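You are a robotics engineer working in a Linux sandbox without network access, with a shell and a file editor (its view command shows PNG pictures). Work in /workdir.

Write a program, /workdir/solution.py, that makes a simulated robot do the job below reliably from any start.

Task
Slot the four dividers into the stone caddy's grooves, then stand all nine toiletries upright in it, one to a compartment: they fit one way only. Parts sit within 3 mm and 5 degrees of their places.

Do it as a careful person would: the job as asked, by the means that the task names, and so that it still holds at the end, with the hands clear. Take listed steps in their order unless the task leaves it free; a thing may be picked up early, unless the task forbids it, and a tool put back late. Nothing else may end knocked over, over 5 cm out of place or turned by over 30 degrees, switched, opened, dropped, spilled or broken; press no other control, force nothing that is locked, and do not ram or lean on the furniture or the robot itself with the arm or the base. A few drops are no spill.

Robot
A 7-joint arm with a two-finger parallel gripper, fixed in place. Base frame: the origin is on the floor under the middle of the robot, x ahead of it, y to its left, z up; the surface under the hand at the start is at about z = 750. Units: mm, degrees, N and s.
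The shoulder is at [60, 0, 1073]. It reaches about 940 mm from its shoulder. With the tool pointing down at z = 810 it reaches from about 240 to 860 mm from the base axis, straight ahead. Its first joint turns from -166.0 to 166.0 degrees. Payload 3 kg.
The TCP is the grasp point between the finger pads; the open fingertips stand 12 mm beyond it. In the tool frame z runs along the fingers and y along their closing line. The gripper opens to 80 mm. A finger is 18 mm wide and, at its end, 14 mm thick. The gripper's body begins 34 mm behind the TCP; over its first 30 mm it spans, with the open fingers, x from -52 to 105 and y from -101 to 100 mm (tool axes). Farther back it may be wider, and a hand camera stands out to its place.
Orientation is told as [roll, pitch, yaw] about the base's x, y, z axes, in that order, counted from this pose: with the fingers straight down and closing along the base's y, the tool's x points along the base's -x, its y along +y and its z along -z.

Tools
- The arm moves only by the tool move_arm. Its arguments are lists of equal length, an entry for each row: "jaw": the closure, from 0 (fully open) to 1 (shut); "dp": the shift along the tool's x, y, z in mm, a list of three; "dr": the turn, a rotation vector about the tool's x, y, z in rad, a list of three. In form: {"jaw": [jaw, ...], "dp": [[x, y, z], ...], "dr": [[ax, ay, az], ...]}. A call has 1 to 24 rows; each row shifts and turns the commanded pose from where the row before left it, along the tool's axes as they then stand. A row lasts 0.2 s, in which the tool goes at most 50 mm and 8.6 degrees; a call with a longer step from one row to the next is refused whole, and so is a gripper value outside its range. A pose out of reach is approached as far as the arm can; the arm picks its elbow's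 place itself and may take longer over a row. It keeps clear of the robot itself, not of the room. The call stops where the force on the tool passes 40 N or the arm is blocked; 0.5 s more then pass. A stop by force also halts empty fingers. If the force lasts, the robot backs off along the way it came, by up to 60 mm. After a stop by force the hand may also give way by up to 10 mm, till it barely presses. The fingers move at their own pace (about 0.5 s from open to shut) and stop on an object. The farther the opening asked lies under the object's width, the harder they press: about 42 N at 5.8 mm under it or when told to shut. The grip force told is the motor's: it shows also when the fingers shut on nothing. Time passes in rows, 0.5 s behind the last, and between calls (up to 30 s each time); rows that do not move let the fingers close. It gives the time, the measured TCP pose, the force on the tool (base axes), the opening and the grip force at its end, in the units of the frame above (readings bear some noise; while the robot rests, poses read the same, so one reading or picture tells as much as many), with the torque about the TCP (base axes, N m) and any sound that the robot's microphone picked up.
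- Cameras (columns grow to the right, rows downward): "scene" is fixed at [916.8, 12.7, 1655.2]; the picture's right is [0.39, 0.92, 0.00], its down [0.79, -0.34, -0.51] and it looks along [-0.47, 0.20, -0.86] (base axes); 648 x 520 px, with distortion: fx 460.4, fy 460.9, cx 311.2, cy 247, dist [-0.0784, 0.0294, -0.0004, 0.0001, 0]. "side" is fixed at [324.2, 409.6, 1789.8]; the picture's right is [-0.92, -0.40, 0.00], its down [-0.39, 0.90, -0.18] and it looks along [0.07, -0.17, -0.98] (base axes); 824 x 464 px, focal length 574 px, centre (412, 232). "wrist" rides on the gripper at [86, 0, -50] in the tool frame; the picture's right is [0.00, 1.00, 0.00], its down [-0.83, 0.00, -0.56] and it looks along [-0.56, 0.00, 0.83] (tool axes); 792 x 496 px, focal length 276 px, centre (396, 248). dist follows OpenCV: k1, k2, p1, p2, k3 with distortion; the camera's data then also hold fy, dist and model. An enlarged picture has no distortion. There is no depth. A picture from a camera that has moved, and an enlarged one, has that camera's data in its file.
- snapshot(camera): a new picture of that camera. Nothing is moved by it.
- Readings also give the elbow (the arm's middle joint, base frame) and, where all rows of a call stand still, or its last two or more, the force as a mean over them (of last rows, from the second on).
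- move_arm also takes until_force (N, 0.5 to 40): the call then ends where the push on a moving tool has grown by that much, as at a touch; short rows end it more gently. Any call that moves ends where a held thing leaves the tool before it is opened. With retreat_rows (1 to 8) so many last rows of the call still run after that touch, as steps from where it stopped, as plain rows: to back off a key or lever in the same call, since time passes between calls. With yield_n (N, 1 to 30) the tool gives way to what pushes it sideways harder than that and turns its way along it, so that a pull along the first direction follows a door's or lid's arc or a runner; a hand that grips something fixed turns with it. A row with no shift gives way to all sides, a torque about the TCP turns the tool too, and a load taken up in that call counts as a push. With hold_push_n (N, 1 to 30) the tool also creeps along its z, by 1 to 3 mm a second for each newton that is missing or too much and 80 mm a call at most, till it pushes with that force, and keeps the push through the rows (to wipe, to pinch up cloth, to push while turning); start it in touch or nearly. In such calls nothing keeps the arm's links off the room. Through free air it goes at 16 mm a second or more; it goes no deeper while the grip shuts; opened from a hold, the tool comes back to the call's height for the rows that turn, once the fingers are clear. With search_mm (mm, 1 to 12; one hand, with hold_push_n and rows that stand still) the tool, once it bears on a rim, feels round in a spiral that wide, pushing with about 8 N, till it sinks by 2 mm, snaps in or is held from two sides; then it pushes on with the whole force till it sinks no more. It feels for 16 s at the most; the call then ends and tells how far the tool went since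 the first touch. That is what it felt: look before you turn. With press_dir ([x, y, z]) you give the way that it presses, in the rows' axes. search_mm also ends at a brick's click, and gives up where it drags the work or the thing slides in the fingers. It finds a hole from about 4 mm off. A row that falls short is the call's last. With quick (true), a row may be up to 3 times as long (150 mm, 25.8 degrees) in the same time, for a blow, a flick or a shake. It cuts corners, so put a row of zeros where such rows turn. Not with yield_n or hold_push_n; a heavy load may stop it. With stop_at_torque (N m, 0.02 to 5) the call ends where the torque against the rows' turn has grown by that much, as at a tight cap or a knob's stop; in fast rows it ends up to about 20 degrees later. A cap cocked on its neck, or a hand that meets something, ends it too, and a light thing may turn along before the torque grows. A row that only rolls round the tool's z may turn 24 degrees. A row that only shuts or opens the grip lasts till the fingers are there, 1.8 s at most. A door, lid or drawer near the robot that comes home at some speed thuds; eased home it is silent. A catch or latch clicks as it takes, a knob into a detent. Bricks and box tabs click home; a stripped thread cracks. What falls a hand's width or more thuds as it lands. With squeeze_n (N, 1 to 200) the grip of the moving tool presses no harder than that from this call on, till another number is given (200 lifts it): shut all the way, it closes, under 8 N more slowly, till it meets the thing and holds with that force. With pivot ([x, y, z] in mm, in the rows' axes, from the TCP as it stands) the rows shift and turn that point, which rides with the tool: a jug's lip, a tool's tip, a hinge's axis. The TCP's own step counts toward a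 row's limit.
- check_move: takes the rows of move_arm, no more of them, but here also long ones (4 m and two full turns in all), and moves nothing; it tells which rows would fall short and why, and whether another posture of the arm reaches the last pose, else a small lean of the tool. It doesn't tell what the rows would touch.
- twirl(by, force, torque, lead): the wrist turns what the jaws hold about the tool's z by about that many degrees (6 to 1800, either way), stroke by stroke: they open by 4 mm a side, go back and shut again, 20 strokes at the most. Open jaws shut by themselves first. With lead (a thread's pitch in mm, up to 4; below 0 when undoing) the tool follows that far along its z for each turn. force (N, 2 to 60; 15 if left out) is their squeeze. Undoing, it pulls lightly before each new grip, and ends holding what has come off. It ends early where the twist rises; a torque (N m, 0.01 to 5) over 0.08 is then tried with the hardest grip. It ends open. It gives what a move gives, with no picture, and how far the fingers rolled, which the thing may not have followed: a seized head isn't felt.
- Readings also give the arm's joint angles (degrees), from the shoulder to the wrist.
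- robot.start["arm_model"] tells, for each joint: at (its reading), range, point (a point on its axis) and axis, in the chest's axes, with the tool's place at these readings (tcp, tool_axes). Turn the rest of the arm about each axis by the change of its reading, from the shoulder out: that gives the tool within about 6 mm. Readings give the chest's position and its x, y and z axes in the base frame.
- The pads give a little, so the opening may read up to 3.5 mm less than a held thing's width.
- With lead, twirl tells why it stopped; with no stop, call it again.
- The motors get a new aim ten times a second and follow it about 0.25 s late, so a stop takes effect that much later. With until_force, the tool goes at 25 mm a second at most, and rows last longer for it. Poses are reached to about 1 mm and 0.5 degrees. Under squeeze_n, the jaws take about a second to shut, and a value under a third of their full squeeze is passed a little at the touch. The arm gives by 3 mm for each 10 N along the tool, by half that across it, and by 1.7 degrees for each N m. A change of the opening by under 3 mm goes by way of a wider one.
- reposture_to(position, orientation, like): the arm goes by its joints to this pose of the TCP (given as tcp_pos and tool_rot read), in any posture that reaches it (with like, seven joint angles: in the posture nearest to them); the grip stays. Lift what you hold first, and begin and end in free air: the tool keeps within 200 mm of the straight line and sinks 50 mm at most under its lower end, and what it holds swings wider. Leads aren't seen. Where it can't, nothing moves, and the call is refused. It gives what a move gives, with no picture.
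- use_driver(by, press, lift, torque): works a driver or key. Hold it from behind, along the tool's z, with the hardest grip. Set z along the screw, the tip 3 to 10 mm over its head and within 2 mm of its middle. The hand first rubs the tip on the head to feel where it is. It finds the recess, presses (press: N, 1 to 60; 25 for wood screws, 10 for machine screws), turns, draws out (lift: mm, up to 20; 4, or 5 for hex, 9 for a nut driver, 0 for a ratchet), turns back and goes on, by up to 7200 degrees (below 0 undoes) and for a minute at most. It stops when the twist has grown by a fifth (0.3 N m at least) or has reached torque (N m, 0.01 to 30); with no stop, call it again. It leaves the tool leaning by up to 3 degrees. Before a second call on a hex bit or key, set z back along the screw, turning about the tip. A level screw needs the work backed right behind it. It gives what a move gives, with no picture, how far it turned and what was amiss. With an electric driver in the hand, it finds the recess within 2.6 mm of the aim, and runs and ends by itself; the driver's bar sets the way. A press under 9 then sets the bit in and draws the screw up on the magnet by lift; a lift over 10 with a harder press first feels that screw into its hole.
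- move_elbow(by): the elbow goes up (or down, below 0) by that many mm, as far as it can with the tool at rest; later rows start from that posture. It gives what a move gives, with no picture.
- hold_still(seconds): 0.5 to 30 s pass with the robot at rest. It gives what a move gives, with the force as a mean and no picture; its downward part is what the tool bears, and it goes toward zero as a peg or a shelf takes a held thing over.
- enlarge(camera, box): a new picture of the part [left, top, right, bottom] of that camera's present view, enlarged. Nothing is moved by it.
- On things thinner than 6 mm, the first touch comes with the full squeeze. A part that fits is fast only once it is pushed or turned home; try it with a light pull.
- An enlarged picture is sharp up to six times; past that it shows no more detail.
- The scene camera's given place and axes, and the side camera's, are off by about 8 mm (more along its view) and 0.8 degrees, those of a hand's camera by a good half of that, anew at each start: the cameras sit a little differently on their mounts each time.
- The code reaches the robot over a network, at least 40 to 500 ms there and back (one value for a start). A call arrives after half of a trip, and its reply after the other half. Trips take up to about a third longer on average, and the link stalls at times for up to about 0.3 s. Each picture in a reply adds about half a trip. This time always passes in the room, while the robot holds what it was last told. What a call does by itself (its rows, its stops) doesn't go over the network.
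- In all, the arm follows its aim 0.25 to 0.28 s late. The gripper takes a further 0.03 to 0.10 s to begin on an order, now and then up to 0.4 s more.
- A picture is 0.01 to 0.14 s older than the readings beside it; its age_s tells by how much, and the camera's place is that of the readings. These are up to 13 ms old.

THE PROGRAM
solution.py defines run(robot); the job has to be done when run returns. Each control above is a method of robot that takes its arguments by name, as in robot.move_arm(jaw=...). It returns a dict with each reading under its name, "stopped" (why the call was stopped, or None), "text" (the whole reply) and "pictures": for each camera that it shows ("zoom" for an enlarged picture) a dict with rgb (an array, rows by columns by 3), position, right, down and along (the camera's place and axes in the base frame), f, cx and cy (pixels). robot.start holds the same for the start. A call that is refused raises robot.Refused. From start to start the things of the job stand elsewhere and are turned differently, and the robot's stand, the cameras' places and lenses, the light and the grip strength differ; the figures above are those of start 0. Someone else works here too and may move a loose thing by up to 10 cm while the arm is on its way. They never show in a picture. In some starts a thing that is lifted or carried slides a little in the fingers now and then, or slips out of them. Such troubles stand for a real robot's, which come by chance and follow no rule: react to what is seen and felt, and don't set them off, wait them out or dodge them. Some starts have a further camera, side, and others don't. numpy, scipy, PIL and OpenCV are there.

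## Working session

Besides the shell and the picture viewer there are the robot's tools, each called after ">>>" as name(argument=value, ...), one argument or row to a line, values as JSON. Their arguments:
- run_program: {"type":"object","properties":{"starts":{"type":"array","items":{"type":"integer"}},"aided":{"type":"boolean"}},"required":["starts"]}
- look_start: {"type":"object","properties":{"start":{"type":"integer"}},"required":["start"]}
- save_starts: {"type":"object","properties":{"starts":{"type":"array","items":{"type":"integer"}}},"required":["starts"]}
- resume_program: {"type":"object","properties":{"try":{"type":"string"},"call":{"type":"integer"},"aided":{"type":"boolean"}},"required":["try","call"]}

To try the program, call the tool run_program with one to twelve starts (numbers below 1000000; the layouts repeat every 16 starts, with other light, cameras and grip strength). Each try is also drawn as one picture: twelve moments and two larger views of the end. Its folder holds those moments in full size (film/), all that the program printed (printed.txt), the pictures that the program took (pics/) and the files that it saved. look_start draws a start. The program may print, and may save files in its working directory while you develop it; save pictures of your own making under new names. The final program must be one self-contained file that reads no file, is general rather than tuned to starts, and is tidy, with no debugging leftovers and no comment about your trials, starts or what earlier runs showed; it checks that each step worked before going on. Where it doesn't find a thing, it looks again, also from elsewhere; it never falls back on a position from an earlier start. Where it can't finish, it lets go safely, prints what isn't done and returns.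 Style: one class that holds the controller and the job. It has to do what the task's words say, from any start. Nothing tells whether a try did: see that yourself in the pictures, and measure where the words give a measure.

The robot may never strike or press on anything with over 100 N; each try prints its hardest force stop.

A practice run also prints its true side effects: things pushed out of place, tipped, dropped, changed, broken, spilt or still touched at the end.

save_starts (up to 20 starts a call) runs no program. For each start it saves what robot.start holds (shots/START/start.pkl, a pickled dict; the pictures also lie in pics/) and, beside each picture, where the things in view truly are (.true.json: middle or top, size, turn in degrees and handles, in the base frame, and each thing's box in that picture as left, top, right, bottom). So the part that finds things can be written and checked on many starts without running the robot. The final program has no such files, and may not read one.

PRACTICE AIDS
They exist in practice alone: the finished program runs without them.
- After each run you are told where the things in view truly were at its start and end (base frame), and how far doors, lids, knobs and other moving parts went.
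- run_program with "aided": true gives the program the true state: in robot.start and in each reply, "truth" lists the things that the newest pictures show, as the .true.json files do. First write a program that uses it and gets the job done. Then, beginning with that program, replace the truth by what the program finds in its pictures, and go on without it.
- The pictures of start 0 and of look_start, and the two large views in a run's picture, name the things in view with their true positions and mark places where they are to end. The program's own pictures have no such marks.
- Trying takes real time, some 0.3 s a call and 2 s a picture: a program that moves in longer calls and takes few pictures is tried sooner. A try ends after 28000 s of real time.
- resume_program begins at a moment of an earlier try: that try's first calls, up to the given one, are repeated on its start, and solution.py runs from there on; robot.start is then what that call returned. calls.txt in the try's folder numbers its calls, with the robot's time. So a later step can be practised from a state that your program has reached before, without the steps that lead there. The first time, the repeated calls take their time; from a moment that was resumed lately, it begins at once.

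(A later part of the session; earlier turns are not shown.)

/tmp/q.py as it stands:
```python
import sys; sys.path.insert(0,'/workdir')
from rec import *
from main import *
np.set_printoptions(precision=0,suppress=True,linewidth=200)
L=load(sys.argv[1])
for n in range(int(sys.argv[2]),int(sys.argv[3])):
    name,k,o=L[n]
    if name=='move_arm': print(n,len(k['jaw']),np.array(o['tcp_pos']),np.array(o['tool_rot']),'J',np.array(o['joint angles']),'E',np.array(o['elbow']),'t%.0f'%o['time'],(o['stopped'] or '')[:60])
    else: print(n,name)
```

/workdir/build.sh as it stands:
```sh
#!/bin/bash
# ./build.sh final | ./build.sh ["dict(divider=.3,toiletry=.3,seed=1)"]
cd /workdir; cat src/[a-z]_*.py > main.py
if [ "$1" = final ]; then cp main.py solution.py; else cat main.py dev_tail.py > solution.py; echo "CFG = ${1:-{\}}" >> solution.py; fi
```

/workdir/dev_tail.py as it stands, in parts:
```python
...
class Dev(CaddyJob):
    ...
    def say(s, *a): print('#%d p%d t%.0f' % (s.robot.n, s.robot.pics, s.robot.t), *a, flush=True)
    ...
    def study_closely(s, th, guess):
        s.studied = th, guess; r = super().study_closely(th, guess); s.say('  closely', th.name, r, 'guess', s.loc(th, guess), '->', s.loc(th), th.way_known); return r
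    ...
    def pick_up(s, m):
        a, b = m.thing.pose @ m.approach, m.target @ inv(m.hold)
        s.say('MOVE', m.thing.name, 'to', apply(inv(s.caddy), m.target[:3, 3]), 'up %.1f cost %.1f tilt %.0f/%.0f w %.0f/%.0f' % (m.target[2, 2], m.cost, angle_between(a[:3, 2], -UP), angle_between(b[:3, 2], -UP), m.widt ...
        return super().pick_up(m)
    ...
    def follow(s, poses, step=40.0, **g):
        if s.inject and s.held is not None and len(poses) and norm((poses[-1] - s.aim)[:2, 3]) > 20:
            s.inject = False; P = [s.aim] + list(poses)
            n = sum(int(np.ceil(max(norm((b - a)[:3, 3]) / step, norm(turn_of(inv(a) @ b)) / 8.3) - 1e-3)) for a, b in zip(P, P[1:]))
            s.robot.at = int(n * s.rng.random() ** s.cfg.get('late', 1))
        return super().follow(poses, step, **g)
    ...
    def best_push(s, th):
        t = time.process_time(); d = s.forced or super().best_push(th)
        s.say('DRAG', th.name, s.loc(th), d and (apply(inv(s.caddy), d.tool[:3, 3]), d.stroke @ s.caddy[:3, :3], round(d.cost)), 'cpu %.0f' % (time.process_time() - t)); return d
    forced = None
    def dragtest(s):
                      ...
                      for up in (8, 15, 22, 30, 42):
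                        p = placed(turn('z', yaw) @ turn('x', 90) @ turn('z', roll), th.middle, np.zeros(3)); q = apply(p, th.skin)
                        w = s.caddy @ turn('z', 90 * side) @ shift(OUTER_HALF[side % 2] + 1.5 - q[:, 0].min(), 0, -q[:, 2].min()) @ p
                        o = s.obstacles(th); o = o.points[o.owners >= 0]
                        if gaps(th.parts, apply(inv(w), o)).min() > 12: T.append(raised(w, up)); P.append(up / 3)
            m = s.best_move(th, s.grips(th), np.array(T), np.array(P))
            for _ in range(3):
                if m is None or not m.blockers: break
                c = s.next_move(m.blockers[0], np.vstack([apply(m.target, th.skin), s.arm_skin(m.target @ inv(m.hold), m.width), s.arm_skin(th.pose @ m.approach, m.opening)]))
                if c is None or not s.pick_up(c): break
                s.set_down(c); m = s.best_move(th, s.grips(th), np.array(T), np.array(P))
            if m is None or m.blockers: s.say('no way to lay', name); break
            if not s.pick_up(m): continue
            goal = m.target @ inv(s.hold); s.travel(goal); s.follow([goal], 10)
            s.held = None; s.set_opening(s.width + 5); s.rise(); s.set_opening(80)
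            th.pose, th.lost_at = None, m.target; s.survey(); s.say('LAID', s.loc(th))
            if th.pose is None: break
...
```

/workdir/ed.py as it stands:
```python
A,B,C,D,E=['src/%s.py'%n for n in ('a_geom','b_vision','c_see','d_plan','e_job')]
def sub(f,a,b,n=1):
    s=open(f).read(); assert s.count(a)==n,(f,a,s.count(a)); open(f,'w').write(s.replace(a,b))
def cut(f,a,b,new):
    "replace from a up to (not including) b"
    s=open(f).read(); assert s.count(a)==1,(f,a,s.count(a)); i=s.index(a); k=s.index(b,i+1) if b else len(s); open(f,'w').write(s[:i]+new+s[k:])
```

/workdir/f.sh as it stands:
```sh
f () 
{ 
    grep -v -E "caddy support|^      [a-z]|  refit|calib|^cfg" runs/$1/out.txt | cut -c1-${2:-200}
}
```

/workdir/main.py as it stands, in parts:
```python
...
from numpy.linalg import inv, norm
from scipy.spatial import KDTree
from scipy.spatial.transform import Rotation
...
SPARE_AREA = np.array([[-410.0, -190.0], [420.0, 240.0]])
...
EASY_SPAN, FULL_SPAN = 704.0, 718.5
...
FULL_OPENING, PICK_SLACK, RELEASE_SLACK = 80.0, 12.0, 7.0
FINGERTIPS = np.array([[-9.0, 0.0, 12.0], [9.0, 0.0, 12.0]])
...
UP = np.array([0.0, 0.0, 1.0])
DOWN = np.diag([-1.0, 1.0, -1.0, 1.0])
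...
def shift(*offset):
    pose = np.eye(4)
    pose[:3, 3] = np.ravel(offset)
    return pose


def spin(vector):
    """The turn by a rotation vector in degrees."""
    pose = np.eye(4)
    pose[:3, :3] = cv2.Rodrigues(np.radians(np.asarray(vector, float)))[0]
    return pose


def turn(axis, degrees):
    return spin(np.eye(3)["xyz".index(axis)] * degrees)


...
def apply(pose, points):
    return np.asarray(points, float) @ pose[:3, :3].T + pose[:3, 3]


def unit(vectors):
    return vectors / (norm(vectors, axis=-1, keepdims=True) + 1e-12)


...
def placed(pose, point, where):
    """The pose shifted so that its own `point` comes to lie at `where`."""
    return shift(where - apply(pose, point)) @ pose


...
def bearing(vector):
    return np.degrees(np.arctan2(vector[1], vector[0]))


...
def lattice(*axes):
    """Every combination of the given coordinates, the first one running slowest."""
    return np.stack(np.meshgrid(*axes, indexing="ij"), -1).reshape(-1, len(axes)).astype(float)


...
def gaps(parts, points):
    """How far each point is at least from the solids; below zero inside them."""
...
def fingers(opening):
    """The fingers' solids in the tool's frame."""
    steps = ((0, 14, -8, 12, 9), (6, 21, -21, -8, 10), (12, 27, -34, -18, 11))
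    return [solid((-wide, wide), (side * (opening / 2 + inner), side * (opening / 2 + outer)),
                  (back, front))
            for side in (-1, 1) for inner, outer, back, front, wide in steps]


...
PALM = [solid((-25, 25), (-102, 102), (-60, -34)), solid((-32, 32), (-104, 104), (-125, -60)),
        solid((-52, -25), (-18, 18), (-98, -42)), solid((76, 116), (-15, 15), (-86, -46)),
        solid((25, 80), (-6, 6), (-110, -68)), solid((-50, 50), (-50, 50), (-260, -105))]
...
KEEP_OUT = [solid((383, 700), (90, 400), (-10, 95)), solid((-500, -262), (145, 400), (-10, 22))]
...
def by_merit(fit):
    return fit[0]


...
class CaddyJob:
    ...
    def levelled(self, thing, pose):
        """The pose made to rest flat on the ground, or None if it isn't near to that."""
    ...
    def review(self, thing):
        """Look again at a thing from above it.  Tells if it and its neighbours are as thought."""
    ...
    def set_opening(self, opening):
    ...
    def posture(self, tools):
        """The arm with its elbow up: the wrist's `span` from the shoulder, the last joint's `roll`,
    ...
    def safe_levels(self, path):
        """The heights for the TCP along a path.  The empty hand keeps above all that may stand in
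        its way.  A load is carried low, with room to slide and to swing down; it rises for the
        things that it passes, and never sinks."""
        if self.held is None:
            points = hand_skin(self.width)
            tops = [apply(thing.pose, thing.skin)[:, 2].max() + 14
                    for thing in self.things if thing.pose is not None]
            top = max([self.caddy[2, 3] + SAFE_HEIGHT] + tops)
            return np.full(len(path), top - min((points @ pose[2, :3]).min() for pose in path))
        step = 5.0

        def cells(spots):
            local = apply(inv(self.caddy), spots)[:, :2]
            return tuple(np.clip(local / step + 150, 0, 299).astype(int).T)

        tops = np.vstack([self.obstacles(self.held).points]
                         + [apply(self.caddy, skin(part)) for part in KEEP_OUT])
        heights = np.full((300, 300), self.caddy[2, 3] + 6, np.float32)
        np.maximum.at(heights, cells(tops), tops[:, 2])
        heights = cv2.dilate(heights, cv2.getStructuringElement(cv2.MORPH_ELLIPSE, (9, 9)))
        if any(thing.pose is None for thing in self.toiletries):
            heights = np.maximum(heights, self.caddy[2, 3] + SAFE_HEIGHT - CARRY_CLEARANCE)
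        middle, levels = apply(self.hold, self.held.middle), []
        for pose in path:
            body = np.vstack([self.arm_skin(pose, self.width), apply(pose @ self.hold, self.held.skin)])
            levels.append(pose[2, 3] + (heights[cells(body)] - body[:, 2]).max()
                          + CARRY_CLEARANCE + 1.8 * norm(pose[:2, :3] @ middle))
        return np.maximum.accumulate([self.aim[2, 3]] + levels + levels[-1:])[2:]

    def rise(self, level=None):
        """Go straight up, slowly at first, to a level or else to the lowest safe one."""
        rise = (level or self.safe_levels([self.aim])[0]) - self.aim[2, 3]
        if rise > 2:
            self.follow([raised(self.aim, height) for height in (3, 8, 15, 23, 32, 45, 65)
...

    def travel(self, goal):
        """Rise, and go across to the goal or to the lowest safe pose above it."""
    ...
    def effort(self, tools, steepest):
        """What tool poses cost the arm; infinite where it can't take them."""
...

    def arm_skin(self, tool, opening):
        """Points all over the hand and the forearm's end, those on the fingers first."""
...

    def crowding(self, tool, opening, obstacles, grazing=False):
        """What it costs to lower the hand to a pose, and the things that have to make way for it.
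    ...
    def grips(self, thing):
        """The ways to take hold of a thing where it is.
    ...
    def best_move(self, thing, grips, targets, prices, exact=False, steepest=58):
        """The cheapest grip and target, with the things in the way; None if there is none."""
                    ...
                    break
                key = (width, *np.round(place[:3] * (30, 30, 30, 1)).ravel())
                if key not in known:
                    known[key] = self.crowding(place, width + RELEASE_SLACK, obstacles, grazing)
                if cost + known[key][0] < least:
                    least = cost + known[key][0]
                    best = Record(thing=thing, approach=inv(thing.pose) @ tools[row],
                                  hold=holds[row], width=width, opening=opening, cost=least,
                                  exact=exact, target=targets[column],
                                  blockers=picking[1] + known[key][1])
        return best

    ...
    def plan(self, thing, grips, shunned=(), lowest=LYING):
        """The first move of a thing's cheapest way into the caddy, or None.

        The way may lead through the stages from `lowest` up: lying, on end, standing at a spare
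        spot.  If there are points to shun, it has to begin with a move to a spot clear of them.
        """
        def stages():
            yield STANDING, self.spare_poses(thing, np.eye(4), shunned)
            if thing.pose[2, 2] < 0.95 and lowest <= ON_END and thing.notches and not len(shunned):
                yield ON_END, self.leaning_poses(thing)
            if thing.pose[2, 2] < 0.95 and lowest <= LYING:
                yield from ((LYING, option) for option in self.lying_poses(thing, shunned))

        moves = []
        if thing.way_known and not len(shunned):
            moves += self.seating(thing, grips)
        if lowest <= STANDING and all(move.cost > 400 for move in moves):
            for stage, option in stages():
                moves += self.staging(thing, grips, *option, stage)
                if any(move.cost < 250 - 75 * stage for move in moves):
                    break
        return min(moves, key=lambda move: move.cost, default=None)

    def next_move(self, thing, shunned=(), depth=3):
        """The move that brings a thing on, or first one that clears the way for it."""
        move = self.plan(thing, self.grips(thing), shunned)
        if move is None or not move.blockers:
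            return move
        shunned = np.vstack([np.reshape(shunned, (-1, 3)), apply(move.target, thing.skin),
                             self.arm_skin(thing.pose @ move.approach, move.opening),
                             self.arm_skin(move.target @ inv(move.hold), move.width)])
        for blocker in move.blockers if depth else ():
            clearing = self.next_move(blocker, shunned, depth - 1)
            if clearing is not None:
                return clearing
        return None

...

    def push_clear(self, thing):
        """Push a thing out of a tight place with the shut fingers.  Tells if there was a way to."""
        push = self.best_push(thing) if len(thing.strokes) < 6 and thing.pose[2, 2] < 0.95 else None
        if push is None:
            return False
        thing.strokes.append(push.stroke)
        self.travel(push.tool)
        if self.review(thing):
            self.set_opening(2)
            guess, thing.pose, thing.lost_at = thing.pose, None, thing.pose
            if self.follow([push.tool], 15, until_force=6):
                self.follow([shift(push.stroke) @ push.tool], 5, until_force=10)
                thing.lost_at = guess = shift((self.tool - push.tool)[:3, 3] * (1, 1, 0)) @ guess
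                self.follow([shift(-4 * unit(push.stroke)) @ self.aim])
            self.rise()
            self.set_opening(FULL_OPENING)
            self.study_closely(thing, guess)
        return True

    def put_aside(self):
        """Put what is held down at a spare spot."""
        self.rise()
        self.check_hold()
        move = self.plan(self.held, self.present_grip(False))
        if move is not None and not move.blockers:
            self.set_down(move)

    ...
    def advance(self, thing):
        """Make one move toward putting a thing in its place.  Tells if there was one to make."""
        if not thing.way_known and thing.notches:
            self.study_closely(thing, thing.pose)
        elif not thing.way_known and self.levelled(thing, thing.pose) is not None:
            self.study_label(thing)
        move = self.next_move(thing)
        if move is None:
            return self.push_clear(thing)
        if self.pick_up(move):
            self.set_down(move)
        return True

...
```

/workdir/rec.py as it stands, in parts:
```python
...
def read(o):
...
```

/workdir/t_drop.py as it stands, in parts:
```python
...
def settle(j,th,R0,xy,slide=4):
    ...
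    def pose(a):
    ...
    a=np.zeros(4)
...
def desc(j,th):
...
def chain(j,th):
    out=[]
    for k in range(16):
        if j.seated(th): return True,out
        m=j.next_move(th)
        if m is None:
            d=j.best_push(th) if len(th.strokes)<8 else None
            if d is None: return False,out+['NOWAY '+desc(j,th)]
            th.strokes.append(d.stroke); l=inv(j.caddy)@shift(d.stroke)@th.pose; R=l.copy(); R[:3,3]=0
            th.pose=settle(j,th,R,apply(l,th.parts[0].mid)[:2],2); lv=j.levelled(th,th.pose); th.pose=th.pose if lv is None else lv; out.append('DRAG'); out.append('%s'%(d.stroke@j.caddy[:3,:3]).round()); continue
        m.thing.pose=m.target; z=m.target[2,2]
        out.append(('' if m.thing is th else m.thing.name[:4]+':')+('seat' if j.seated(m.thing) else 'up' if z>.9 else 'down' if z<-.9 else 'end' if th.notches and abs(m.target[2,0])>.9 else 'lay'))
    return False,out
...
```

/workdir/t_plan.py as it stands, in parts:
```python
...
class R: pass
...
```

```bash
cd /workdir; . ./f.sh; for r in 80 83 84 92; do echo == $r; f 022_start$r 230 | grep -E "DRAG|closely|LAID|FORCED|MOVE|Setback|no way|STOP" | sed -e 's/ERR \[[^]]*\] ttilt//g' -e 's/array//g' -e 's/ tcp .*//' -e 's/guess.*->/->/' -e 's/  */ /g' -e 's/^#[0-9]* p[0-9]* //' -e 's/ bottle//' -e 's/ w [0-9/]*$//' | cut -c1-125; done
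```

```text
== 80
t67 MOVE hair oil to [105. -60. 60.5] up 0.0 cost 45.0 tilt 50/42
Setback the arm didn't get there (None)
t169 MOVE hair oil to [105. -60. 60.5] up 0.0 cost 45.6 tilt 50/42
t263 closely hair oil True -> [104.6 3.6 18.8] tilt 90.0 yaw -179.7 90 True
t263 LAID [104.6 3.6 18.8] tilt 90.0 yaw -179.7 90
t263 DRAG hair oil [104.6 3.6 18.8] tilt 90.0 yaw -179.7 90 (([104.6, 81.6, 27.8]), ([ -0., -40., 0.]), 22) cpu 4
t320 closely hair oil True -> [107.5 -33.6 18.4] tilt 90.0 yaw 179.5 90 True
t320 DRAG hair oil [107.5 -33.6 18.4] tilt 90.0 yaw 179.5 90 (([107.4, 44.4, 27.4]), ([ -0., -15., 0.]), 52) cpu 4
t370 closely hair oil True -> [107.8 -44.6 18.4] tilt 90.0 yaw 180.0 90 True
t370 DRAG hair oil [107.8 -44.6 18.4] tilt 90.0 yaw 180.0 90 (([107.8, 33.4, 27.4]), ([ -0., -15., 0.]), 45) cpu 4
t422 closely hair oil True -> [108.6 -56.6 18.4] tilt 90.0 yaw 179.8 90 True
t422 MOVE nail polish to [ 270. -125. 0.] up 1.0 cost 27.4 tilt 0/0
t485 MOVE scent to [-360. -135. -9.] up 1.0 cost 28.6 tilt 0/0
t550 MOVE hair oil to [-320. -65. 9.5] up 0.0 cost 99.3 tilt 0/6
t624 MOVE hair oil to [-315. 5. -9.] up 1.0 cost 45.0 tilt 45/45
t691 MOVE hair oil to [-50. -13. 10.] up 1.0 cost 0.4 tilt 0/0
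t772 MOVE rose water to [-305. 50. -9.] up 1.0 cost 30.3 tilt 0/0
t841 MOVE lip balm to [ 99. -32. 54.5] up 0.0 cost 43.3 tilt 50/40
t935 closely lip balm True -> [109.1 0.3 12.6] tilt 90.0 yaw -178.8 90 True
t935 LAID [109.1 0.3 12.6] tilt 90.0 yaw -178.8 90
t935 FORCED
t935 DRAG lip balm [109.1 0.3 12.6] tilt 90.0 yaw -178.8 90 (([105.2, 51.3, 23.4]), ([ -0., -15., 0.]), 0) cpu 4
t988 closely lip balm True -> [106. -11.5 12.5] tilt 90.0 yaw 180.0 90 True
t988 MOVE cotton bud box to [-320. -50. -9.] up 1.0 cost 41.6 tilt 0/0
t1058 MOVE lip balm to [262.7 -56. 12.5] up 0.0 cost 100.2 tilt 0/0
t1119 MOVE lip balm to [170. 30. 0.] up 1.0 cost 50.0 tilt 45/45
t1182 MOVE lip balm to [ 57. -51. 10.] up 1.0 cost 0.0 tilt 0/0
t1258 MOVE rose water to [-51. 107. 42.5] up 0.0 cost 33.1 tilt 53/37
t1350 closely rose water True -> [ 0.9 112.4 8.7] tilt 89.9 yaw 91.1 90 True
t1350 LAID [ 0.9 112.4 8.7] tilt 89.9 yaw 91.1 90
t1350 FORCED
t1350 DRAG rose water [ 0.9 112.4 8.7] tilt 89.9 yaw 91.1 90 (([-63.1, 112.2, 17.7]), ([115., -0., 0.]), -27) cpu 4
 if s.cfg.get('force') and s.next_move(th) is not None: s.say('FORCED'); s.push_clear(th)
 self.study_closely(thing, guess)
 File "solution.py", line 2170, in study_closely
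 s.studied = th, ->', s.loc(th), th.way_known); return r
 File "solution.py", line 1076, in study_closely
== 83
t60 MOVE lip balm to [-99. -32. 54.5] up 0.0 cost 37.1 tilt 53/37
t148 closely lip balm True -> [-99.5 1.1 12.7] tilt 90.0 yaw 0.1 90 True
t148 LAID [-99.5 1.1 12.7] tilt 90.0 yaw 0.1 90
t148 FORCED
t148 DRAG lip balm [-99.5 1.1 12.7] tilt 90.0 yaw 0.1 90 (([-99.5, -49.9, 21.7]), ([ -0., 120., 0.]), -28) cpu 3
t196 closely lip balm True -> [-98.3 118.4 8.5] tilt 99.1 yaw -175.3 99 True
t196 MOVE lip balm to [-122.3 4. 12.5] up 0.0 cost 300.2 tilt 10/2
t257 MOVE lip balm to [ 217.3 -119. 12.5] up 0.0 cost 104.8 tilt 10/10
t317 MOVE lip balm to [ 265. -120. 0.] up 1.0 cost 51.2 tilt 53/37
t375 MOVE lip balm to [ 57. -51. 10.] up 1.0 cost 0.0 tilt 0/0
t444 MOVE rose water to [ 51. 107. 54.5] up 0.0 cost 32.6 tilt 45/47
t525 closely rose water True -> [ -1.1 113.8 8.3] tilt 89.9 yaw -87.9 90 True
t525 LAID [ -1.1 113.8 8.3] tilt 89.9 yaw -87.9 90
t525 FORCED
t525 DRAG rose water [ -1.1 113.8 8.3] tilt 89.9 yaw -87.9 90 (([-65.1, 114.2, 17.3]), ([115., 0., 0.]), -28) cpu 9
t582 closely rose water True -> [109.5 118.9 8. ] tilt 90.0 yaw 89.8 90 True
t582 MOVE rose water to [219.5 -60.8 12.5] up 0.0 cost 120.0 tilt 24/20
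t654 MOVE rose water to [ 255. -120. 0.] up 1.0 cost 53.1 tilt 50/40
t711 MOVE rose water to [ 7. -51. 10.] up 1.0 cost 0.6 tilt 0/0
t781 MOVE hair oil to [-105. -60. 60.5] up 0.0 cost 35.9 tilt 53/37
t860 closely hair oil True -> [-105.3 -1.4 18.5] tilt 90.0 yaw -0.3 90 True
t860 LAID [-105.3 -1.4 18.5] tilt 90.0 yaw -0.3 90
t860 DRAG hair oil [-105.3 -1.4 18.5] tilt 90.0 yaw -0.3 90 (([-109.4, -87.4, 29.3]), ([ -0., 120., 0.]), -26) cpu 5
 #412 STOP stopped in row 7: touch F [-0.2, -0.3, 0.0] w 1.8
t923 closely hair oil True -> [-106. 17.8 18.2] tilt 90.0 yaw -1.1 90 True
t923 DRAG hair oil [-106. 17.8 18.2] tilt 90.0 yaw -1.1 90 (([-110.3, -68.2, 28.9]), ([ -0., 120., 0.]), 2) cpu 5
t979 closely hair oil True -> [-106.1 125.9 13.2] tilt 97.8 yaw 173.5 98 True
t979 MOVE hair oil to [210. -48. 18.5] up 0.0 cost 103.4 tilt 17/12
t1046 MOVE hair oil to [ 265. -115. 0.] up 1.0 cost 52.2 tilt 45/45
t1111 MOVE hair oil to [-50. -13. 10.] up 1.0 cost 0.4 tilt 0/0
== 84
t69 MOVE rose water to [-115. -51. 54.5] up 0.0 cost 49.0 tilt 53/40
t160 closely rose water True -> [-114.3 1.7 12.7] tilt 90.0 yaw -0.1 90 True
t160 LAID [-114.3 1.7 12.7] tilt 90.0 yaw -0.1 90
t160 DRAG rose water [-114.3 1.7 12.7] tilt 90.0 yaw -0.1 90 (([-110.2, -74.3, 23.5]), ([ 0., 120., 0.]), -28) cpu 2
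t216 closely rose water True -> [-114.5 114.1 8.8] tilt 99.2 yaw -179.4 99 True
t216 MOVE rose water to [250. -74. 12.5] up 0.0 cost 105.5 tilt 10/1
t288 MOVE rose water to [ 255. -120. 0.] up 1.0 cost 56.6 tilt 38/52
t361 MOVE rose water to [ 7. -51. 10.] up 1.0 cost 0.5 tilt 0/0
t448 MOVE hair oil to [-105. -60. 60.5] up 0.0 cost 37.6 tilt 53/37
t544 closely hair oil True -> [-104.7 -0.3 18.6] tilt 90.0 yaw -179.8 90 True
t544 LAID [-104.7 -0.3 18.6] tilt 90.0 yaw -179.8 90
t544 DRAG hair oil [-104.7 -0.3 18.6] tilt 90.0 yaw -179.8 90 (([-104.7, -86.3, 27.6]), ([ 0., 120., 0.]), -26) cpu 5
 #229 STOP stopped in row 3: touch F [0.2, 0.5, 0.5] w 2.3
t607 closely hair oil True -> [-104.9 4.2 18.6] tilt 90.0 yaw 179.8 90 True
t607 DRAG hair oil [-104.9 4.2 18.6] tilt 90.0 yaw 179.8 90 (([-104.9, -81.8, 27.6]), ([ 0., 120., 0.]), 3) cpu 5
t667 closely hair oil True -> [-106.7 117.5 13.9] tilt 98.8 yaw -157.6 99 True
t667 MOVE hair oil to [215. -48. 18.5] up 0.0 cost 110.6 tilt 0/11
t744 MOVE hair oil to [ 255. -115. 0.] up 1.0 cost 59.8 tilt 51/40
t818 MOVE hair oil to [-50. -13. 10.] up 1.0 cost 0.4 tilt 0/0
t905 MOVE lip balm to [-205. -5. 0.] up 1.0 cost 27.5 tilt 0/0
t967 MOVE soap carton to [-112. -35. 56.5] up 0.0 cost 38.4 tilt 53/37
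t1067 closely soap carton True -> [-112.9 0.2 14.7] tilt 90.0 yaw -129.8 90 False
t1067 LAID [-112.9 0.2 14.7] tilt 90.0 yaw -129.8 90
t1077 DRAG soap carton [-112.9 0.2 14.7] tilt 90.0 yaw -129.8 90 (([-112.9, 60.2, 23.7]), ([ -0., -15., 0.]), 19) cpu 3
t1120 closely soap carton True -> [-113.1 -4. 14.5] tilt 90.0 yaw -166.5 90 False
t1128 DRAG soap carton [-113.1 -4. 14.5] tilt 90.0 yaw -166.5 90 (([-113.1, 56. , 23.5]), ([ -0., -15., 0.]), 49) cpu 3
t1172 closely soap carton True -> [-113.5 -9.8 14.7] tilt 90.0 yaw -149.6 90 False
t1180 DRAG soap carton [-113.5 -9.8 14.7] tilt 90.0 yaw -149.6 90 (([-113.5, 50.2, 23.7]), ([ -0., -15., 0.]), 79) cpu 2
t1223 closely soap carton True -> [-114. -14.6 14.6] tilt 90.0 yaw 63.4 90 False
t1231 DRAG soap carton [-114. -14.6 14.6] tilt 90.0 yaw 63.4 90 (([-114. , 45.4, 23.6]), ([ -0., -15., 0.]), 109) cpu 2
t1275 closely soap carton True -> [-113.9 -20.3 14.5] tilt 90.0 yaw -132.0 90 False
t1282 DRAG soap carton [-113.9 -20.3 14.5] tilt 90.0 yaw -132.0 90 (([-113.9, 39.7, 23.5]), ([ -0., -15., 0.]), 139) cpu 3
t1326 closely soap carton True -> [-113.2 -24.9 14.5] tilt 90.0 yaw 6.5 90 False
t1334 DRAG soap carton [-113.2 -24.9 14.5] tilt 90.0 yaw 6.5 90 (([-113.2, 35.1, 23.5]), ([ -0., -15., 0.]), 169) cpu 3
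t1385 closely soap carton True -> [-112.5 -30.2 14.6] tilt 90.0 yaw 134.1 90 False
== 92
t55 MOVE lip balm to [99. 32. 54.5] up 0.0 cost 38.4 tilt 38/58
t146 closely lip balm True -> [110. -26.6 12.8] tilt 90.0 yaw -3.2 90 True
t146 LAID [110. -26.6 12.8] tilt 90.0 yaw -3.2 90
t146 FORCED
t146 DRAG lip balm [110. -26.6 12.8] tilt 90.0 yaw -3.2 90 (([110.5, -77.6, 21.8]), ([ 0., 120., 0.]), -25) cpu 4
t196 closely lip balm True -> [108.6 90. 12.5] tilt 89.6 yaw 179.7 90 True
t196 MOVE lip balm to [-122.3 171. 3.2] up 0.0 cost 321.4 tilt 10/12
t257 MOVE talc tin to [215. -25. 0.] up 1.0 cost 36.3 tilt 0/0
t314 MOVE lip balm to [-235. 15. 0.] up 1.0 cost 46.2 tilt 45/45
t370 MOVE lip balm to [ 57. -51. 10.] up 1.0 cost 0.0 tilt 0/0
t437 MOVE rose water to [ 51. 107. 54.5] up 0.0 cost 36.0 tilt 50/42
t517 closely rose water True -> [ -1.2 111.3 8.9] tilt 89.7 yaw 92.2 90 True
t517 LAID [ -1.2 111.3 8.9] tilt 89.7 yaw 92.2 90
t517 DRAG rose water [ -1.2 111.3 8.9] tilt 89.7 yaw 92.2 90 (([ 64.8, 111.8, 17.8]), ([-120., 0., 0.]), -28) cpu 3
t572 closely rose water True -> [-115.6 120.2 3.6] tilt 90.0 yaw -90.6 90 True
t572 MOVE rose water to [-235. 20. 0.] up 1.0 cost 51.5 tilt 50/40
 #285 STOP stopped in row 15: the held thing left the tool F [0.1, -0.4, 0.9] w 0.0
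Setback: the rose water slipped out of the fingers.
t640 closely rose water True -> [-196.3 82.2 12.7] tilt 90.0 yaw -74.6 90 True
t640 MOVE rose water to [-205. 55. 0.] up 1.0 cost 46.8 tilt 45/45
t691 MOVE rose water to [ 7. -51. 10.] up 1.0 cost 0.6 tilt 0/0
t759 MOVE hair oil to [-105. -60. 60.5] up 0.0 cost 31.7 tilt 53/40
t838 closely hair oil True -> [-105.3 1.4 18.6] tilt 90.0 yaw -179.9 90 True
t838 LAID [-105.3 1.4 18.6] tilt 90.0 yaw -179.9 90
t838 DRAG hair oil [-105.3 1.4 18.6] tilt 90.0 yaw -179.9 90 (([-101.2, -82.6, 29.3]), ([ 0., 120., 0.]), -26) cpu 5
t899 closely hair oil True -> [-103.7 116.3 14.3] tilt 98.9 yaw -39.1 99 True
t899 MOVE hair oil to [-20. 155. 9.5] up 0.0 cost 93.2 tilt 10/4
t958 MOVE hair oil to [-270. -87. 18.5] up 0.0 cost 109.0 tilt 14/14
 #473 STOP stopped in row 13: the held thing left the tool F [0.4, 0.6, -0.2] w 0.0
Setback: the hair oil slipped out of the fingers.
t1030 closely hair oil True -> [-218.5 228.8 14.6] tilt 86.0 yaw -71.0 86 True
t1030 DRAG hair oil [-218.5 228.8 14.6] tilt 86.0 yaw -71.0 86 (([-136.9, 227.7, 24.5]), ([-15., 0., 0.]), 13) cpu 3
t1072 closely hair oil True -> [-229.8 230.1 14.7] tilt 85.1 yaw -75.2 85 True
t1072 DRAG hair oil [-229.8 230.1 14.7] tilt 85.1 yaw -75.2 85 (([-148.2, 228.8, 24.5]), ([-15., 0., 0.]), 43) cpu 3
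t1114 closely hair oil True -> [-239.6 229.4 14.9] tilt 85.2 yaw 105.0 85 True
t1114 DRAG hair oil [-239.6 229.4 14.9] tilt 85.2 yaw 105.0 85 (([-158. , 228.3, 24.7]), ([-15., 0., 0.]), 73) cpu 2
t1155 closely hair oil True -> [-251.3 227.7 14.7] tilt 85.2 yaw 113.1 85 True
t1155 DRAG hair oil [-251.3 227.7 14.7] tilt 85.2 yaw 113.1 85 (([-169.8, 226.8, 24.4]), ([-15., 0., 0.]), 103) cpu 3
t1197 closely hair oil True -> [-263.9 226.1 14.7] tilt 85.3 yaw -75.1 85 True
t1197 DRAG hair oil [-263.9 226.1 14.7] tilt 85.3 yaw -75.1 85 (([-182.5, 225.6, 24.5]), ([-15., 0., 0.]), 133) cpu 3
t1239 closely hair oil True -> [-274.4 225. 14.8] tilt 85.4 yaw -76.7 85 True
```

```bash
cd /workdir; export OMP_NUM_THREADS=1; cat > /tmp/e4.py <<'E'
import sys; sys.path.insert(0,'/workdir')
from ed import *
cut(D,"    def next_move(self",None,'''    def pushing_poses(self, thing, way):
        """Poses for the shut fingers just behind a thing, to push it along a way."""
        points, hand = apply(thing.pose, thing.skin), fingers(2) + PALM
        centre, tools = apply(thing.pose, thing.parts[0].mid), []
        for lean, yaw in lattice((0, -20, 20, -40, 40), range(0, 360, 90)):
            tool = spin(lean * way) @ turn("z", bearing(way) + yaw) @ DOWN
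            tool = placed(tool, FINGERTIPS.mean(0), centre - (3 - abs(lean) / 8) * UP)
            for distance in range(110, 0, -2):
                near = apply(inv(tool), points + distance * way)
                if gaps(hand, near).min() < 4:
                    if gaps(fingers(2), near).min() < 4:
                        tools.append(shift(-distance * way) @ tool)
                    break
        return tools

    def free_length(self, thing, way, obstacles):
        """How far a thing can slide along a way, within the work area."""
        least = None
        for distance in range(0, 130, 5):
            pose = shift(distance * way) @ thing.pose
            local = apply(inv(self.caddy) @ pose, thing.skin)
            middle = local[:, :2].mean(0)
            harm = (np.sum(gaps(thing.parts, apply(inv(pose), obstacles.points)) < -1)
                    + np.sum(gaps(KEEP_OUT, local) < 20)
                    + np.max([SPARE_AREA[0] + 15 - middle, middle - SPARE_AREA[1], (0, 0)]))
            least = harm if least is None else min(least, harm)
            if harm > least + 2:
                break
        return distance

    def pushing(self, thing, tool, stroke, obstacles):
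        """The move that pushes a thing by a stroke, with the fingers starting at a pose."""
        path = [shift(part * stroke) @ tool for part in np.linspace(0, 1, 6)]
        move = Record(thing=thing, tool=tool, stroke=stroke, path=path, blockers=[], opening=2.0,
                      target=shift(stroke - 8 * unit(stroke)) @ thing.pose,
                      cost=self.effort(np.array(path), 58).max())
        for pose in path:
            if move.cost < np.inf:
                cost, blockers = self.crowding(pose, move.opening, obstacles)
                move.cost += cost / 3
                move.blockers += blockers
        return move

    def best_push(self, thing):
        """For a thing that leaves the fingers no room: the cheapest push to where it can be
        taken, or None."""
        obstacles, pose, moves = self.obstacles(thing), thing.pose, []
        for yaw in range(0, 360, 30):
            way = apply(turn("z", bearing(self.caddy[:3, 0]) + yaw), (1, 0, 0))
            tools = self.pushing_poses(thing, way)
            for length in range(20, self.free_length(thing, way, obstacles) + 1, 25) if tools else ():
                move = min((self.pushing(thing, tool, length * way, obstacles) for tool in tools),
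                           key=by_cost)
                if move.cost == np.inf:
                    break
                thing.pose = move.target
                taking = self.best_move(thing, self.grips(thing), move.target[None], 0)
                thing.pose = pose
                if taking is not None:
                    move.cost += (taking.cost + length / 8
                                  + 40 * thing.round * norm(np.cross(way, pose[:3, 2]))
                                  + 40 * sum(unit(stroke) @ way > 0.8 for stroke in thing.strokes))
                    moves.append(move)
        return min(moves, key=by_cost, default=None)

    def clearing(self, move, shunned, depth):
        """The move itself if nothing is in its way, else one that clears its way; or None."""
        if move is None or not move.blockers:
            return move
        shunned = np.vstack([np.reshape(shunned, (-1, 3)), apply(move.target, move.thing.skin)]
                            + [self.arm_skin(tool, move.opening) for tool in move.path])
        for blocker in move.blockers if depth else ():
            first = self.clearing(self.plan(blocker, self.grips(blocker), shunned), shunned, depth - 1)
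            if first is not None:
                return first
        return None

    def next_move(self, thing):
        """The move that brings a thing on, or first one that clears the way for it; or None."""
        move = self.clearing(self.plan(thing, self.grips(thing)), (), 3)
        if move is None and thing.pose[2, 2] < 0.95 and len(thing.strokes) < 6:
            return self.clearing(self.best_push(thing), (), 2)
        return move
''')
sub(D,"""exact=exact, target=targets[column],
""","""exact=exact, target=targets[column], stroke=None,
                                  path=[tools[row], place],
""")
sub(D,"return min(moves, key=lambda move: move.cost, default=None)","return min(moves, key=by_cost, default=None)")
cut(E,"    def push_clear(self","    def put_aside",'''    def push(self, move):
        """Push a thing out of a tight place with the shut fingers, and see where it has got to."""
        thing, tool = move.thing, move.path[0]
        thing.strokes.append(move.stroke)
        self.travel(tool)
        if not self.review(thing):
            return
        self.set_opening(move.opening)
        thing.pose, thing.lost_at = None, thing.pose
        if self.follow([tool], 15, until_force=6):
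            self.follow(move.path[-1:], 5, until_force=12)
            thing.lost_at = shift((self.tool - tool)[:3, 3] * (1, 1, 0)) @ thing.lost_at
            self.follow([shift(-4 * unit(move.stroke)) @ self.aim])
        self.rise()
        self.set_opening(FULL_OPENING)
        self.study_closely(thing, thing.lost_at)

''')
sub(E,"""            return self.push_clear(thing)
        if self.pick_up(move):
""","""            return False
        if move.stroke is not None:
            self.push(move)
        elif self.pick_up(move):
""")
sub(D,"move = Record(thing=thing, tool=tool, stroke=stroke,","move = Record(thing=thing, stroke=stroke,")
sub('dev_tail.py',"d and (apply(inv(s.caddy), d.tool[:3, 3]), d.stroke @ s.caddy[:3, :3], round(d.cost))","d and (apply(inv(s.caddy), d.path[0][:3, 3]), d.stroke @ s.caddy[:3, :3], round(d.cost), [b.name[:4] for b in d.blockers][:3])")
sub('dev_tail.py',"            if s.cfg.get('force') and s.next_move(th) is not None: s.say('FORCED'); s.push_clear(th)\n","")
sub('dev_tail.py',"c = s.next_move(m.blockers[0], np.vstack([apply(m.target, th.skin), s.arm_skin(m.target @ inv(m.hold), m.width), s.arm_skin(th.pose @ m.approach, m.opening)]))","c = s.clearing(m, (), 3)")
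cut('t_drop.py',"        if m is None:\n","        m.thing.pose=m.target",'''        if m is None: return False,out+['NOWAY '+desc(j,th)]
        if m.stroke is not None:
            th.strokes.append(m.stroke); l=inv(j.caddy)@m.target; R=l.copy(); R[:3,3]=0
            th.pose=settle(j,th,R,apply(l,th.parts[0].mid)[:2],2); lv=j.levelled(th,th.pose); th.pose=th.pose if lv is None else lv; out+=['DRAG','%s'%(m.stroke@j.caddy[:3,:3]).round()]; continue
''')
E
python3 /tmp/e4.py; grep -n "def by_merit" -A4 src/*.py
```

```text
src/b_vision.py:181:def by_merit(fit):
src/b_vision.py-182-    return fit[0]
src/b_vision.py-183-
src/b_vision.py-184-
src/b_vision.py-185-def robust_step(miss, slopes, scale, drift, prior):
```

```bash
cd /workdir; export OMP_NUM_THREADS=1; . ./f.sh; f 022_start80 160 | sed -n 10,24p | grep -E "MOVE|grip|Setback|hold"; python3 - <<'E'
import re
L=open('/workdir/runs/022_start80/out.txt').read().splitlines()
i=[k for k,l in enumerate(L) if l.startswith('Setback')][0]; print('\n'.join(l[:150] for l in L[i-3:i+3]))
E
python3 /tmp/q.py 022_start80 40 50; cat src/b_vision.py | sed -n 1,60p
```

```text
#84 p26 t202   grip 0.62 d [-1.4  0.1  0.8] [-0.  -0.1  0. ] w 19.3 F [ 0.1 -0.1 -0. ]  -53.9 ERR [ 0.6  0.8 -1. ] ttilt 0
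#155 p48 t422 MOVE nail polish to [ 270. -125.    0.] up 1.0 cost 27.4 tilt 0/0 w 15/27 tcp [-0. -0. 68.] cpu 11
#168 p51 t457   grip 0.81 d [-0.6  0.   0.7] [-0.   0.3  0. ] w 14.6 F [-0.3 -0.1  0.2]  179.9 ERR [ 0.4  0.3 -0.9] ttilt 0
#171 p52 t462   hold True 0.81 0.79  179.9 ERR [ 0.6  0.5 -1. ] ttilt 0
#28 p14 t67 MOVE hair oil bottle to [105.  -60.   60.5] up 0.0 cost 45.0 tilt 50/42 w 20/32 tcp [  1.9  -3.3 116.2] cpu 0
#31 p15 t79   refit hair oil bottle 0.91 [-365.3  -20.6   -9. ] tilt 0.0 yaw 48.3 ERR [-0.4 -0.  -0.9] ttilt 0
#42 p17 t96   grip 0.83 d [ 0.1 -0.1  0.9] [ 0. -0. -0.] w 19.2 F [ 0.3 -0.2  0.1]  48.3 ERR [ 0.1 -0.4 -1.1] ttilt 1
Setback the arm didn't get there (None)
#47 p18 t112   hold True 0.83 0.82  -9.7 ERR [-1.4 -0.4 -0.5] ttilt 86
#50 p19 t122   hold True 0.87 0.86  -59.7 ERR [ 0.1  0.7 -0.6] ttilt 0
40 4 [298. 512. 866.] [  0.  50. -57.] J [ 24.  25.  34. 129.  75.  34.  43.] E [ 221.  123. 1327.] t94 
41 2 [298. 512. 866.] [  0.  50. -57.] J [ 24.  25.  34. 129.  75.  34.  43.] E [ 221.  120. 1329.] t96 
42 enlarge
43 10 [298. 512. 915.] [  0.  50. -56.] J [ 23.  18.  34. 130.  72.  38.  50.] E [ 192.  107. 1354.] t99 
44 24 [ 447.  407. 1048.] [ 0.  0. 50.] J [ 21.   4.  26. 118.  -2.  59.  -2.] E [ 138.   67. 1382.] t105 
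45 24 [ 659.  256. 1063.] [  12.  -24. -161.] J [  13.   42.   23.   57.  -22.  109. -170.] E [ 314.   94. 1256.] t110 
46 8 [ 675.  244. 1061.] [  17.  -34. -151.] J [  25.   61.   15.   25.  -33.  127. -191.] E [ 339.  149. 1156.] t112 
47 enlarge
48 24 [ 328.  416. 1063.] [   2.   36. -161.] J [   6.  -30.   56.  149.   -5.   24. -131.] E [ -63.   56. 1369.] t119 
49 7 [ 269.  444. 1063.] [   0.   50. -165.] J [  8. -38.  63. 151. -25.  20. -99.] E [-110.   52. 1347.] t122 

# ---------------------------------------------------------------- pictures

def make_view(picture):
    """A picture with its camera; `told` is the camera's pose as the robot gives it."""
    told = shift(picture["position"])
    axes = np.array([picture["right"], picture["down"], picture["along"]], float).T
    told[:3, :3] = Rotation.from_matrix(axes).as_matrix()
    rgb = cv2.GaussianBlur(np.asarray(picture["rgb"], np.float32), (0, 0), 0.8)
    return Record(rgb=rgb, told=told, camera=told, f=float(picture["f"]),
                  centre=np.array([picture["cx"], picture["cy"]], float) - 0.5,
                  size=np.array(rgb.shape[1::-1]), stone=np.ones(3), hand=[], maps={})


def project(view, points):
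    seen = (points - view.camera[:3, 3]) @ view.camera[:3, :3]
    return seen[..., :2] / np.maximum(seen[..., 2:], 1e-3) * view.f + view.centre


def in_frame(view, pixels, border=2):
    return ((pixels > border) & (pixels < view.size - 1 - border)).all(-1)


def sample(image, pixels):
    """The image at an array of pixel positions."""
    grid = np.clip(pixels, -1e4, 1e4).astype(np.float32).reshape(-1, 2)
    count = len(grid)
    grid = np.resize(grid, (count // 512 + 1, 512, 2))
    values = cv2.remap(image, grid, None, cv2.INTER_LINEAR, borderMode=cv2.BORDER_REPLICATE)
    return values.reshape(-1, *image.shape[2:])[:count].reshape(pixels.shape[:-1] + image.shape[2:])


def pixels_per_mm(view, point):
    return view.f / max((point - view.camera[:3, 3]) @ view.camera[:3, 2], 30.0)


def balanced(view):
    """The picture in units of the stone's colour."""
    if "balanced" not in view.maps:
        view.maps["balanced"] = (view.rgb / view.stone).astype(np.float32)
    return view.maps["balanced"]


def likeness(view, colour):
    """For each pixel, from 0 to 1, how well it has that colour."""
    if colour not in view.maps:
        hue, saturation, value = cv2.split(cv2.cvtColor(balanced(view), cv2.COLOR_RGB2HSV))
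        aim, tolerance, least, most = COLOURS[colour]
        strength = (ramp(value, 0.3, 0.5) if colour == "white"
                    else ramp(saturation * value, 0.03, 0.07))
        view.maps[colour] = (
            ramp(np.abs((hue - aim + 180) % 360 - 180), tolerance, 0.6 * tolerance) * strength
            * ramp(saturation, least - 0.05, least + 0.05)
            * ramp(saturation, most + 0.05, most - 0.05)).astype(np.float32)
    return view.maps[colour]


def body_likeness(view, colour):
    """The likeness with the holes filled that labels leave in it.  White counts the more, the
    brighter it is than the stone."""
```

```bash
cd /workdir; export OMP_NUM_THREADS=1; cat > /tmp/e5.py <<'E'
import sys; sys.path.insert(0,'/workdir')
from ed import *
sub(B,"def by_merit(fit):\n    return fit[0]\n","def by_merit(fit):\n    return fit[0]\n\n\ndef by_cost(move):\n    return move.cost\n")
sub(D,"""        return np.maximum.accumulate([self.aim[2, 3]] + levels + levels[-1:])[2:]
""","""        levels = maximum_filter1d(levels, 3)
        wrists = self.posture(np.array(path)).forearm[:, :3, 3] - self.shoulder
        headroom = np.sqrt(np.maximum(EASY_SPAN ** 2 - (wrists[:, :2] ** 2).sum(1), 0)) - wrists[:, 2]
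        highest = np.maximum(np.maximum.accumulate(levels), self.aim[2, 3])
        return np.maximum(levels, np.minimum(highest, np.array(path)[:, 2, 3] + headroom))
""")
sub(D,"""it rises for the
        things that it passes, and never sinks.\"\"\"""","""it rises for the
        things that it passes, and sinks again only where the arm's reach demands it.\"\"\"""")
sub(A,"from scipy.spatial import KDTree","from scipy.ndimage import maximum_filter1d\nfrom scipy.spatial import KDTree")
E
python3 /tmp/e5.py; ./build.sh; (timeout 560 python3 t_drop.py t "[17,29,39,45,97,14,106,157]" v > /tmp/ta.txt 2>&1 &) ; timeout 560 python3 t_plan.py 2>&1 | cut -c1-220; cat /tmp/ta.txt
```

```text
0 0 moves 14 5s worst 1.3 cotto->[ 315 -150] c30 t0/0 s529/542
1 0 moves 17 11s worst 2.5 talc ->[-350 -105] c31 t0/0 s600/428; long  c10 t10/10 s479/542; nail ->[-230   60] c31 t0/0 s539/576; short c13 t20/20 s442/606; soap  c5 t10/10 s587/650!1/13(sp657); cotto c0 t0/0 s628/575!1/
1 1 moves 17 11s worst 1.9 talc ->[-350 -105] c31 t0/0 s600/428; long  c10 t10/10 s479/542; nail ->[-230   60] c31 t0/0 s539/576; short c13 t20/20 s442/606; soap  c5 t10/10 s587/650!1/13(sp657); cotto c0 t0/0 s628/575!1/
2 0 moves 15 7s worst 1.4 long  c3 t0/0 s469/661!1/26(sp465); long  c20 t30/30 s565/674; soap ->[-335 -105] c30 t0/0 s669/511; talc ->[-340   20] c33 t0/0 s618/633; cotto c16 t30/30 s710/658; rose  c4 t20/20 s689/543
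3 0 moves 13 4s worst 0.9 
4 0 moves 13 5s worst 1.0 
5 0 moves 16 12s worst 4.7 talc ->[-255  -90] c29 t0/0 s575/426; short c21 t30/30 s481/665; cold  c13 t30/30 s693/593; lip b->[-183  176]L c99 t0/0 s362/691; lip b->[-180  105] c53 t45/45 s667/676; nail  c6 t20/20 s699/6
5 1 moves 16 12s worst 4.5 talc ->[-255  -90] c29 t0/0 s575/426; short c21 t30/30 s481/665; cold  c13 t30/30 s693/593; lip b->[-233  186]L c96 t0/0 s367/685; lip b->[-180  105] c50 t45/45 s663/676; nail  c6 t20/20 s699/6
6 0 moves 15 8s worst 2.9 scent->[ 272 -139]L c85 t0/0 s326/563; scent->[ 260 -110] c44 t45/45 s635/532
6 1 moves 15 8s worst 2.7 scent->[-315  115]L c97 t0/0 s318/588; scent->[-205   65] c52 t51/40 s655/597
7 0 moves 15 8s worst 1.6 long  c14 t10/10 s533/591; cold  c15 t20/20 s708/570; lip b c4 t20/20 s514/498; cotto->[275 -55]L c93 t20/20 s698/669; cotto->[215 -10] c48 t45/45 s677/691
7 1 moves 14 6s worst 1.7 long  c14 t10/10 s533/591; cold  c15 t20/20 s708/570; lip b c4 t20/20 s514/498; cotto->[250 -45] c48 t45/45 s690/551!1/22(sp699); cotto c0 t0/0 s650/613!2/7(sp655)
8 0 moves 15 7s worst 1.5 rose ->[220 -46]L c97 t20/20 s704/675; rose ->[-325  -95] c48 t45/45 s619/653
8 1 moves 15 7s worst 1.8 rose ->[220   4]L c114 t30/30 s706/644; rose ->[-325  -90] c48 t45/45 s649/658
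9 0 moves 16 13s worst 5.2 talc ->[-225   65] c30 t0/0 s562/582; lip b->[ 287 -120]L c88 t10/10 s523/548; lip b->[ 265 -120] c46 t50/40 s536/563
9 1 moves 16 12s worst 4.1 talc ->[-225   65] c30 t0/0 s562/582; lip b->[ 287 -120]L c87 t10/10 s517/591; lip b->[ 265 -120] c46 t50/40 s536/563
10 0 moves 16 6s worst 1.6 talc ->[-350  -10] c36 t0/0 s620/667; soap  c13 t20/20 s672/684; cotto c12 t30/30 s707/632; nail ->[-250 -150] c62 t45/45 s718/519!1/16(sp724); rose ->[-245 -100] c51 t38/38 s712/594!1/11(sp720
11 0 moves 16 16s worst 8.1 long  c16 t30/30 s432/618; soap ->[-255  -70] c29 t0/0 s462/448; hair ->[-265 -110]L c78 t0/0 s496/463; hair ->[-315 -110] c43 t45/45 s652/447
11 1 moves 15 8s worst 3.0 long  c16 t30/30 s432/618; soap ->[-255  -70] c29 t0/0 s462/448; hair ->[-330  -50] c44 t45/45 s516/500
12 0 moves 15 8s worst 1.0 soap ->[-270  -45] c29 t0/0 s444/466; short c11 t10/10 s424/525; cotto->[-265  -60] c43 t20/20 s702/392
13 0 moves 15 6s worst 1.3 talc ->[-315 -100] c33 t0/0 s543/533; short c9 t10/10 s509/675; rose ->[-205  125] c48 t30/30 s698/661; cold  c23 t30/30 s717/665
14 0 moves 15 6s worst 2.0 hair ->[-240  -50] c27 t0/0 s533/516; nail ->[ 265 -115] c58 t45/45 s714/591!2/6(sp705)
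15 0 moves 15 8s worst 2.2 soap ->[-225  -30] c33 t0/0 s575/587; cotto c12 t20/20 s708/662; hair ->[-330  -95] c45 t45/45 s664/505
15 1 moves 16 16s worst 6.7 soap ->[-225  -30] c33 t0/0 s575/587; cotto c12 t20/20 s708/662; hair ->[-178    0]L c81 t0/0 s681/597; hair ->[-265  -85] c44 t45/45 s572/561
17 OK  rose  [ 72 121   4] t90/90 y-96 cold:up soap:up DRAG [45.  0.  0.] lay up seat 42s
29 OK  hair  [-111  -33   18] t90/53 y-172 DRAG [ -0. -45.   0.] lay up seat 40s
39 OK  hair  [-104  -37   19] t90/90 y0 DRAG [ -0. -45.   0.] lay up seat 44s
45 OK  hair  [-108    4   19] t90/90 y-176 DRAG [ -0. -70.   0.] lay up seat 43s
97 BAD lip b [ -22 -102   12] t90/15 y-115 NOWAY [ -22 -102   12] t90/15 y-115 11s
14 OK  lip b [-100  -80   12] t90/105 y-129 talc:up hair:up lay up seat 19s
```

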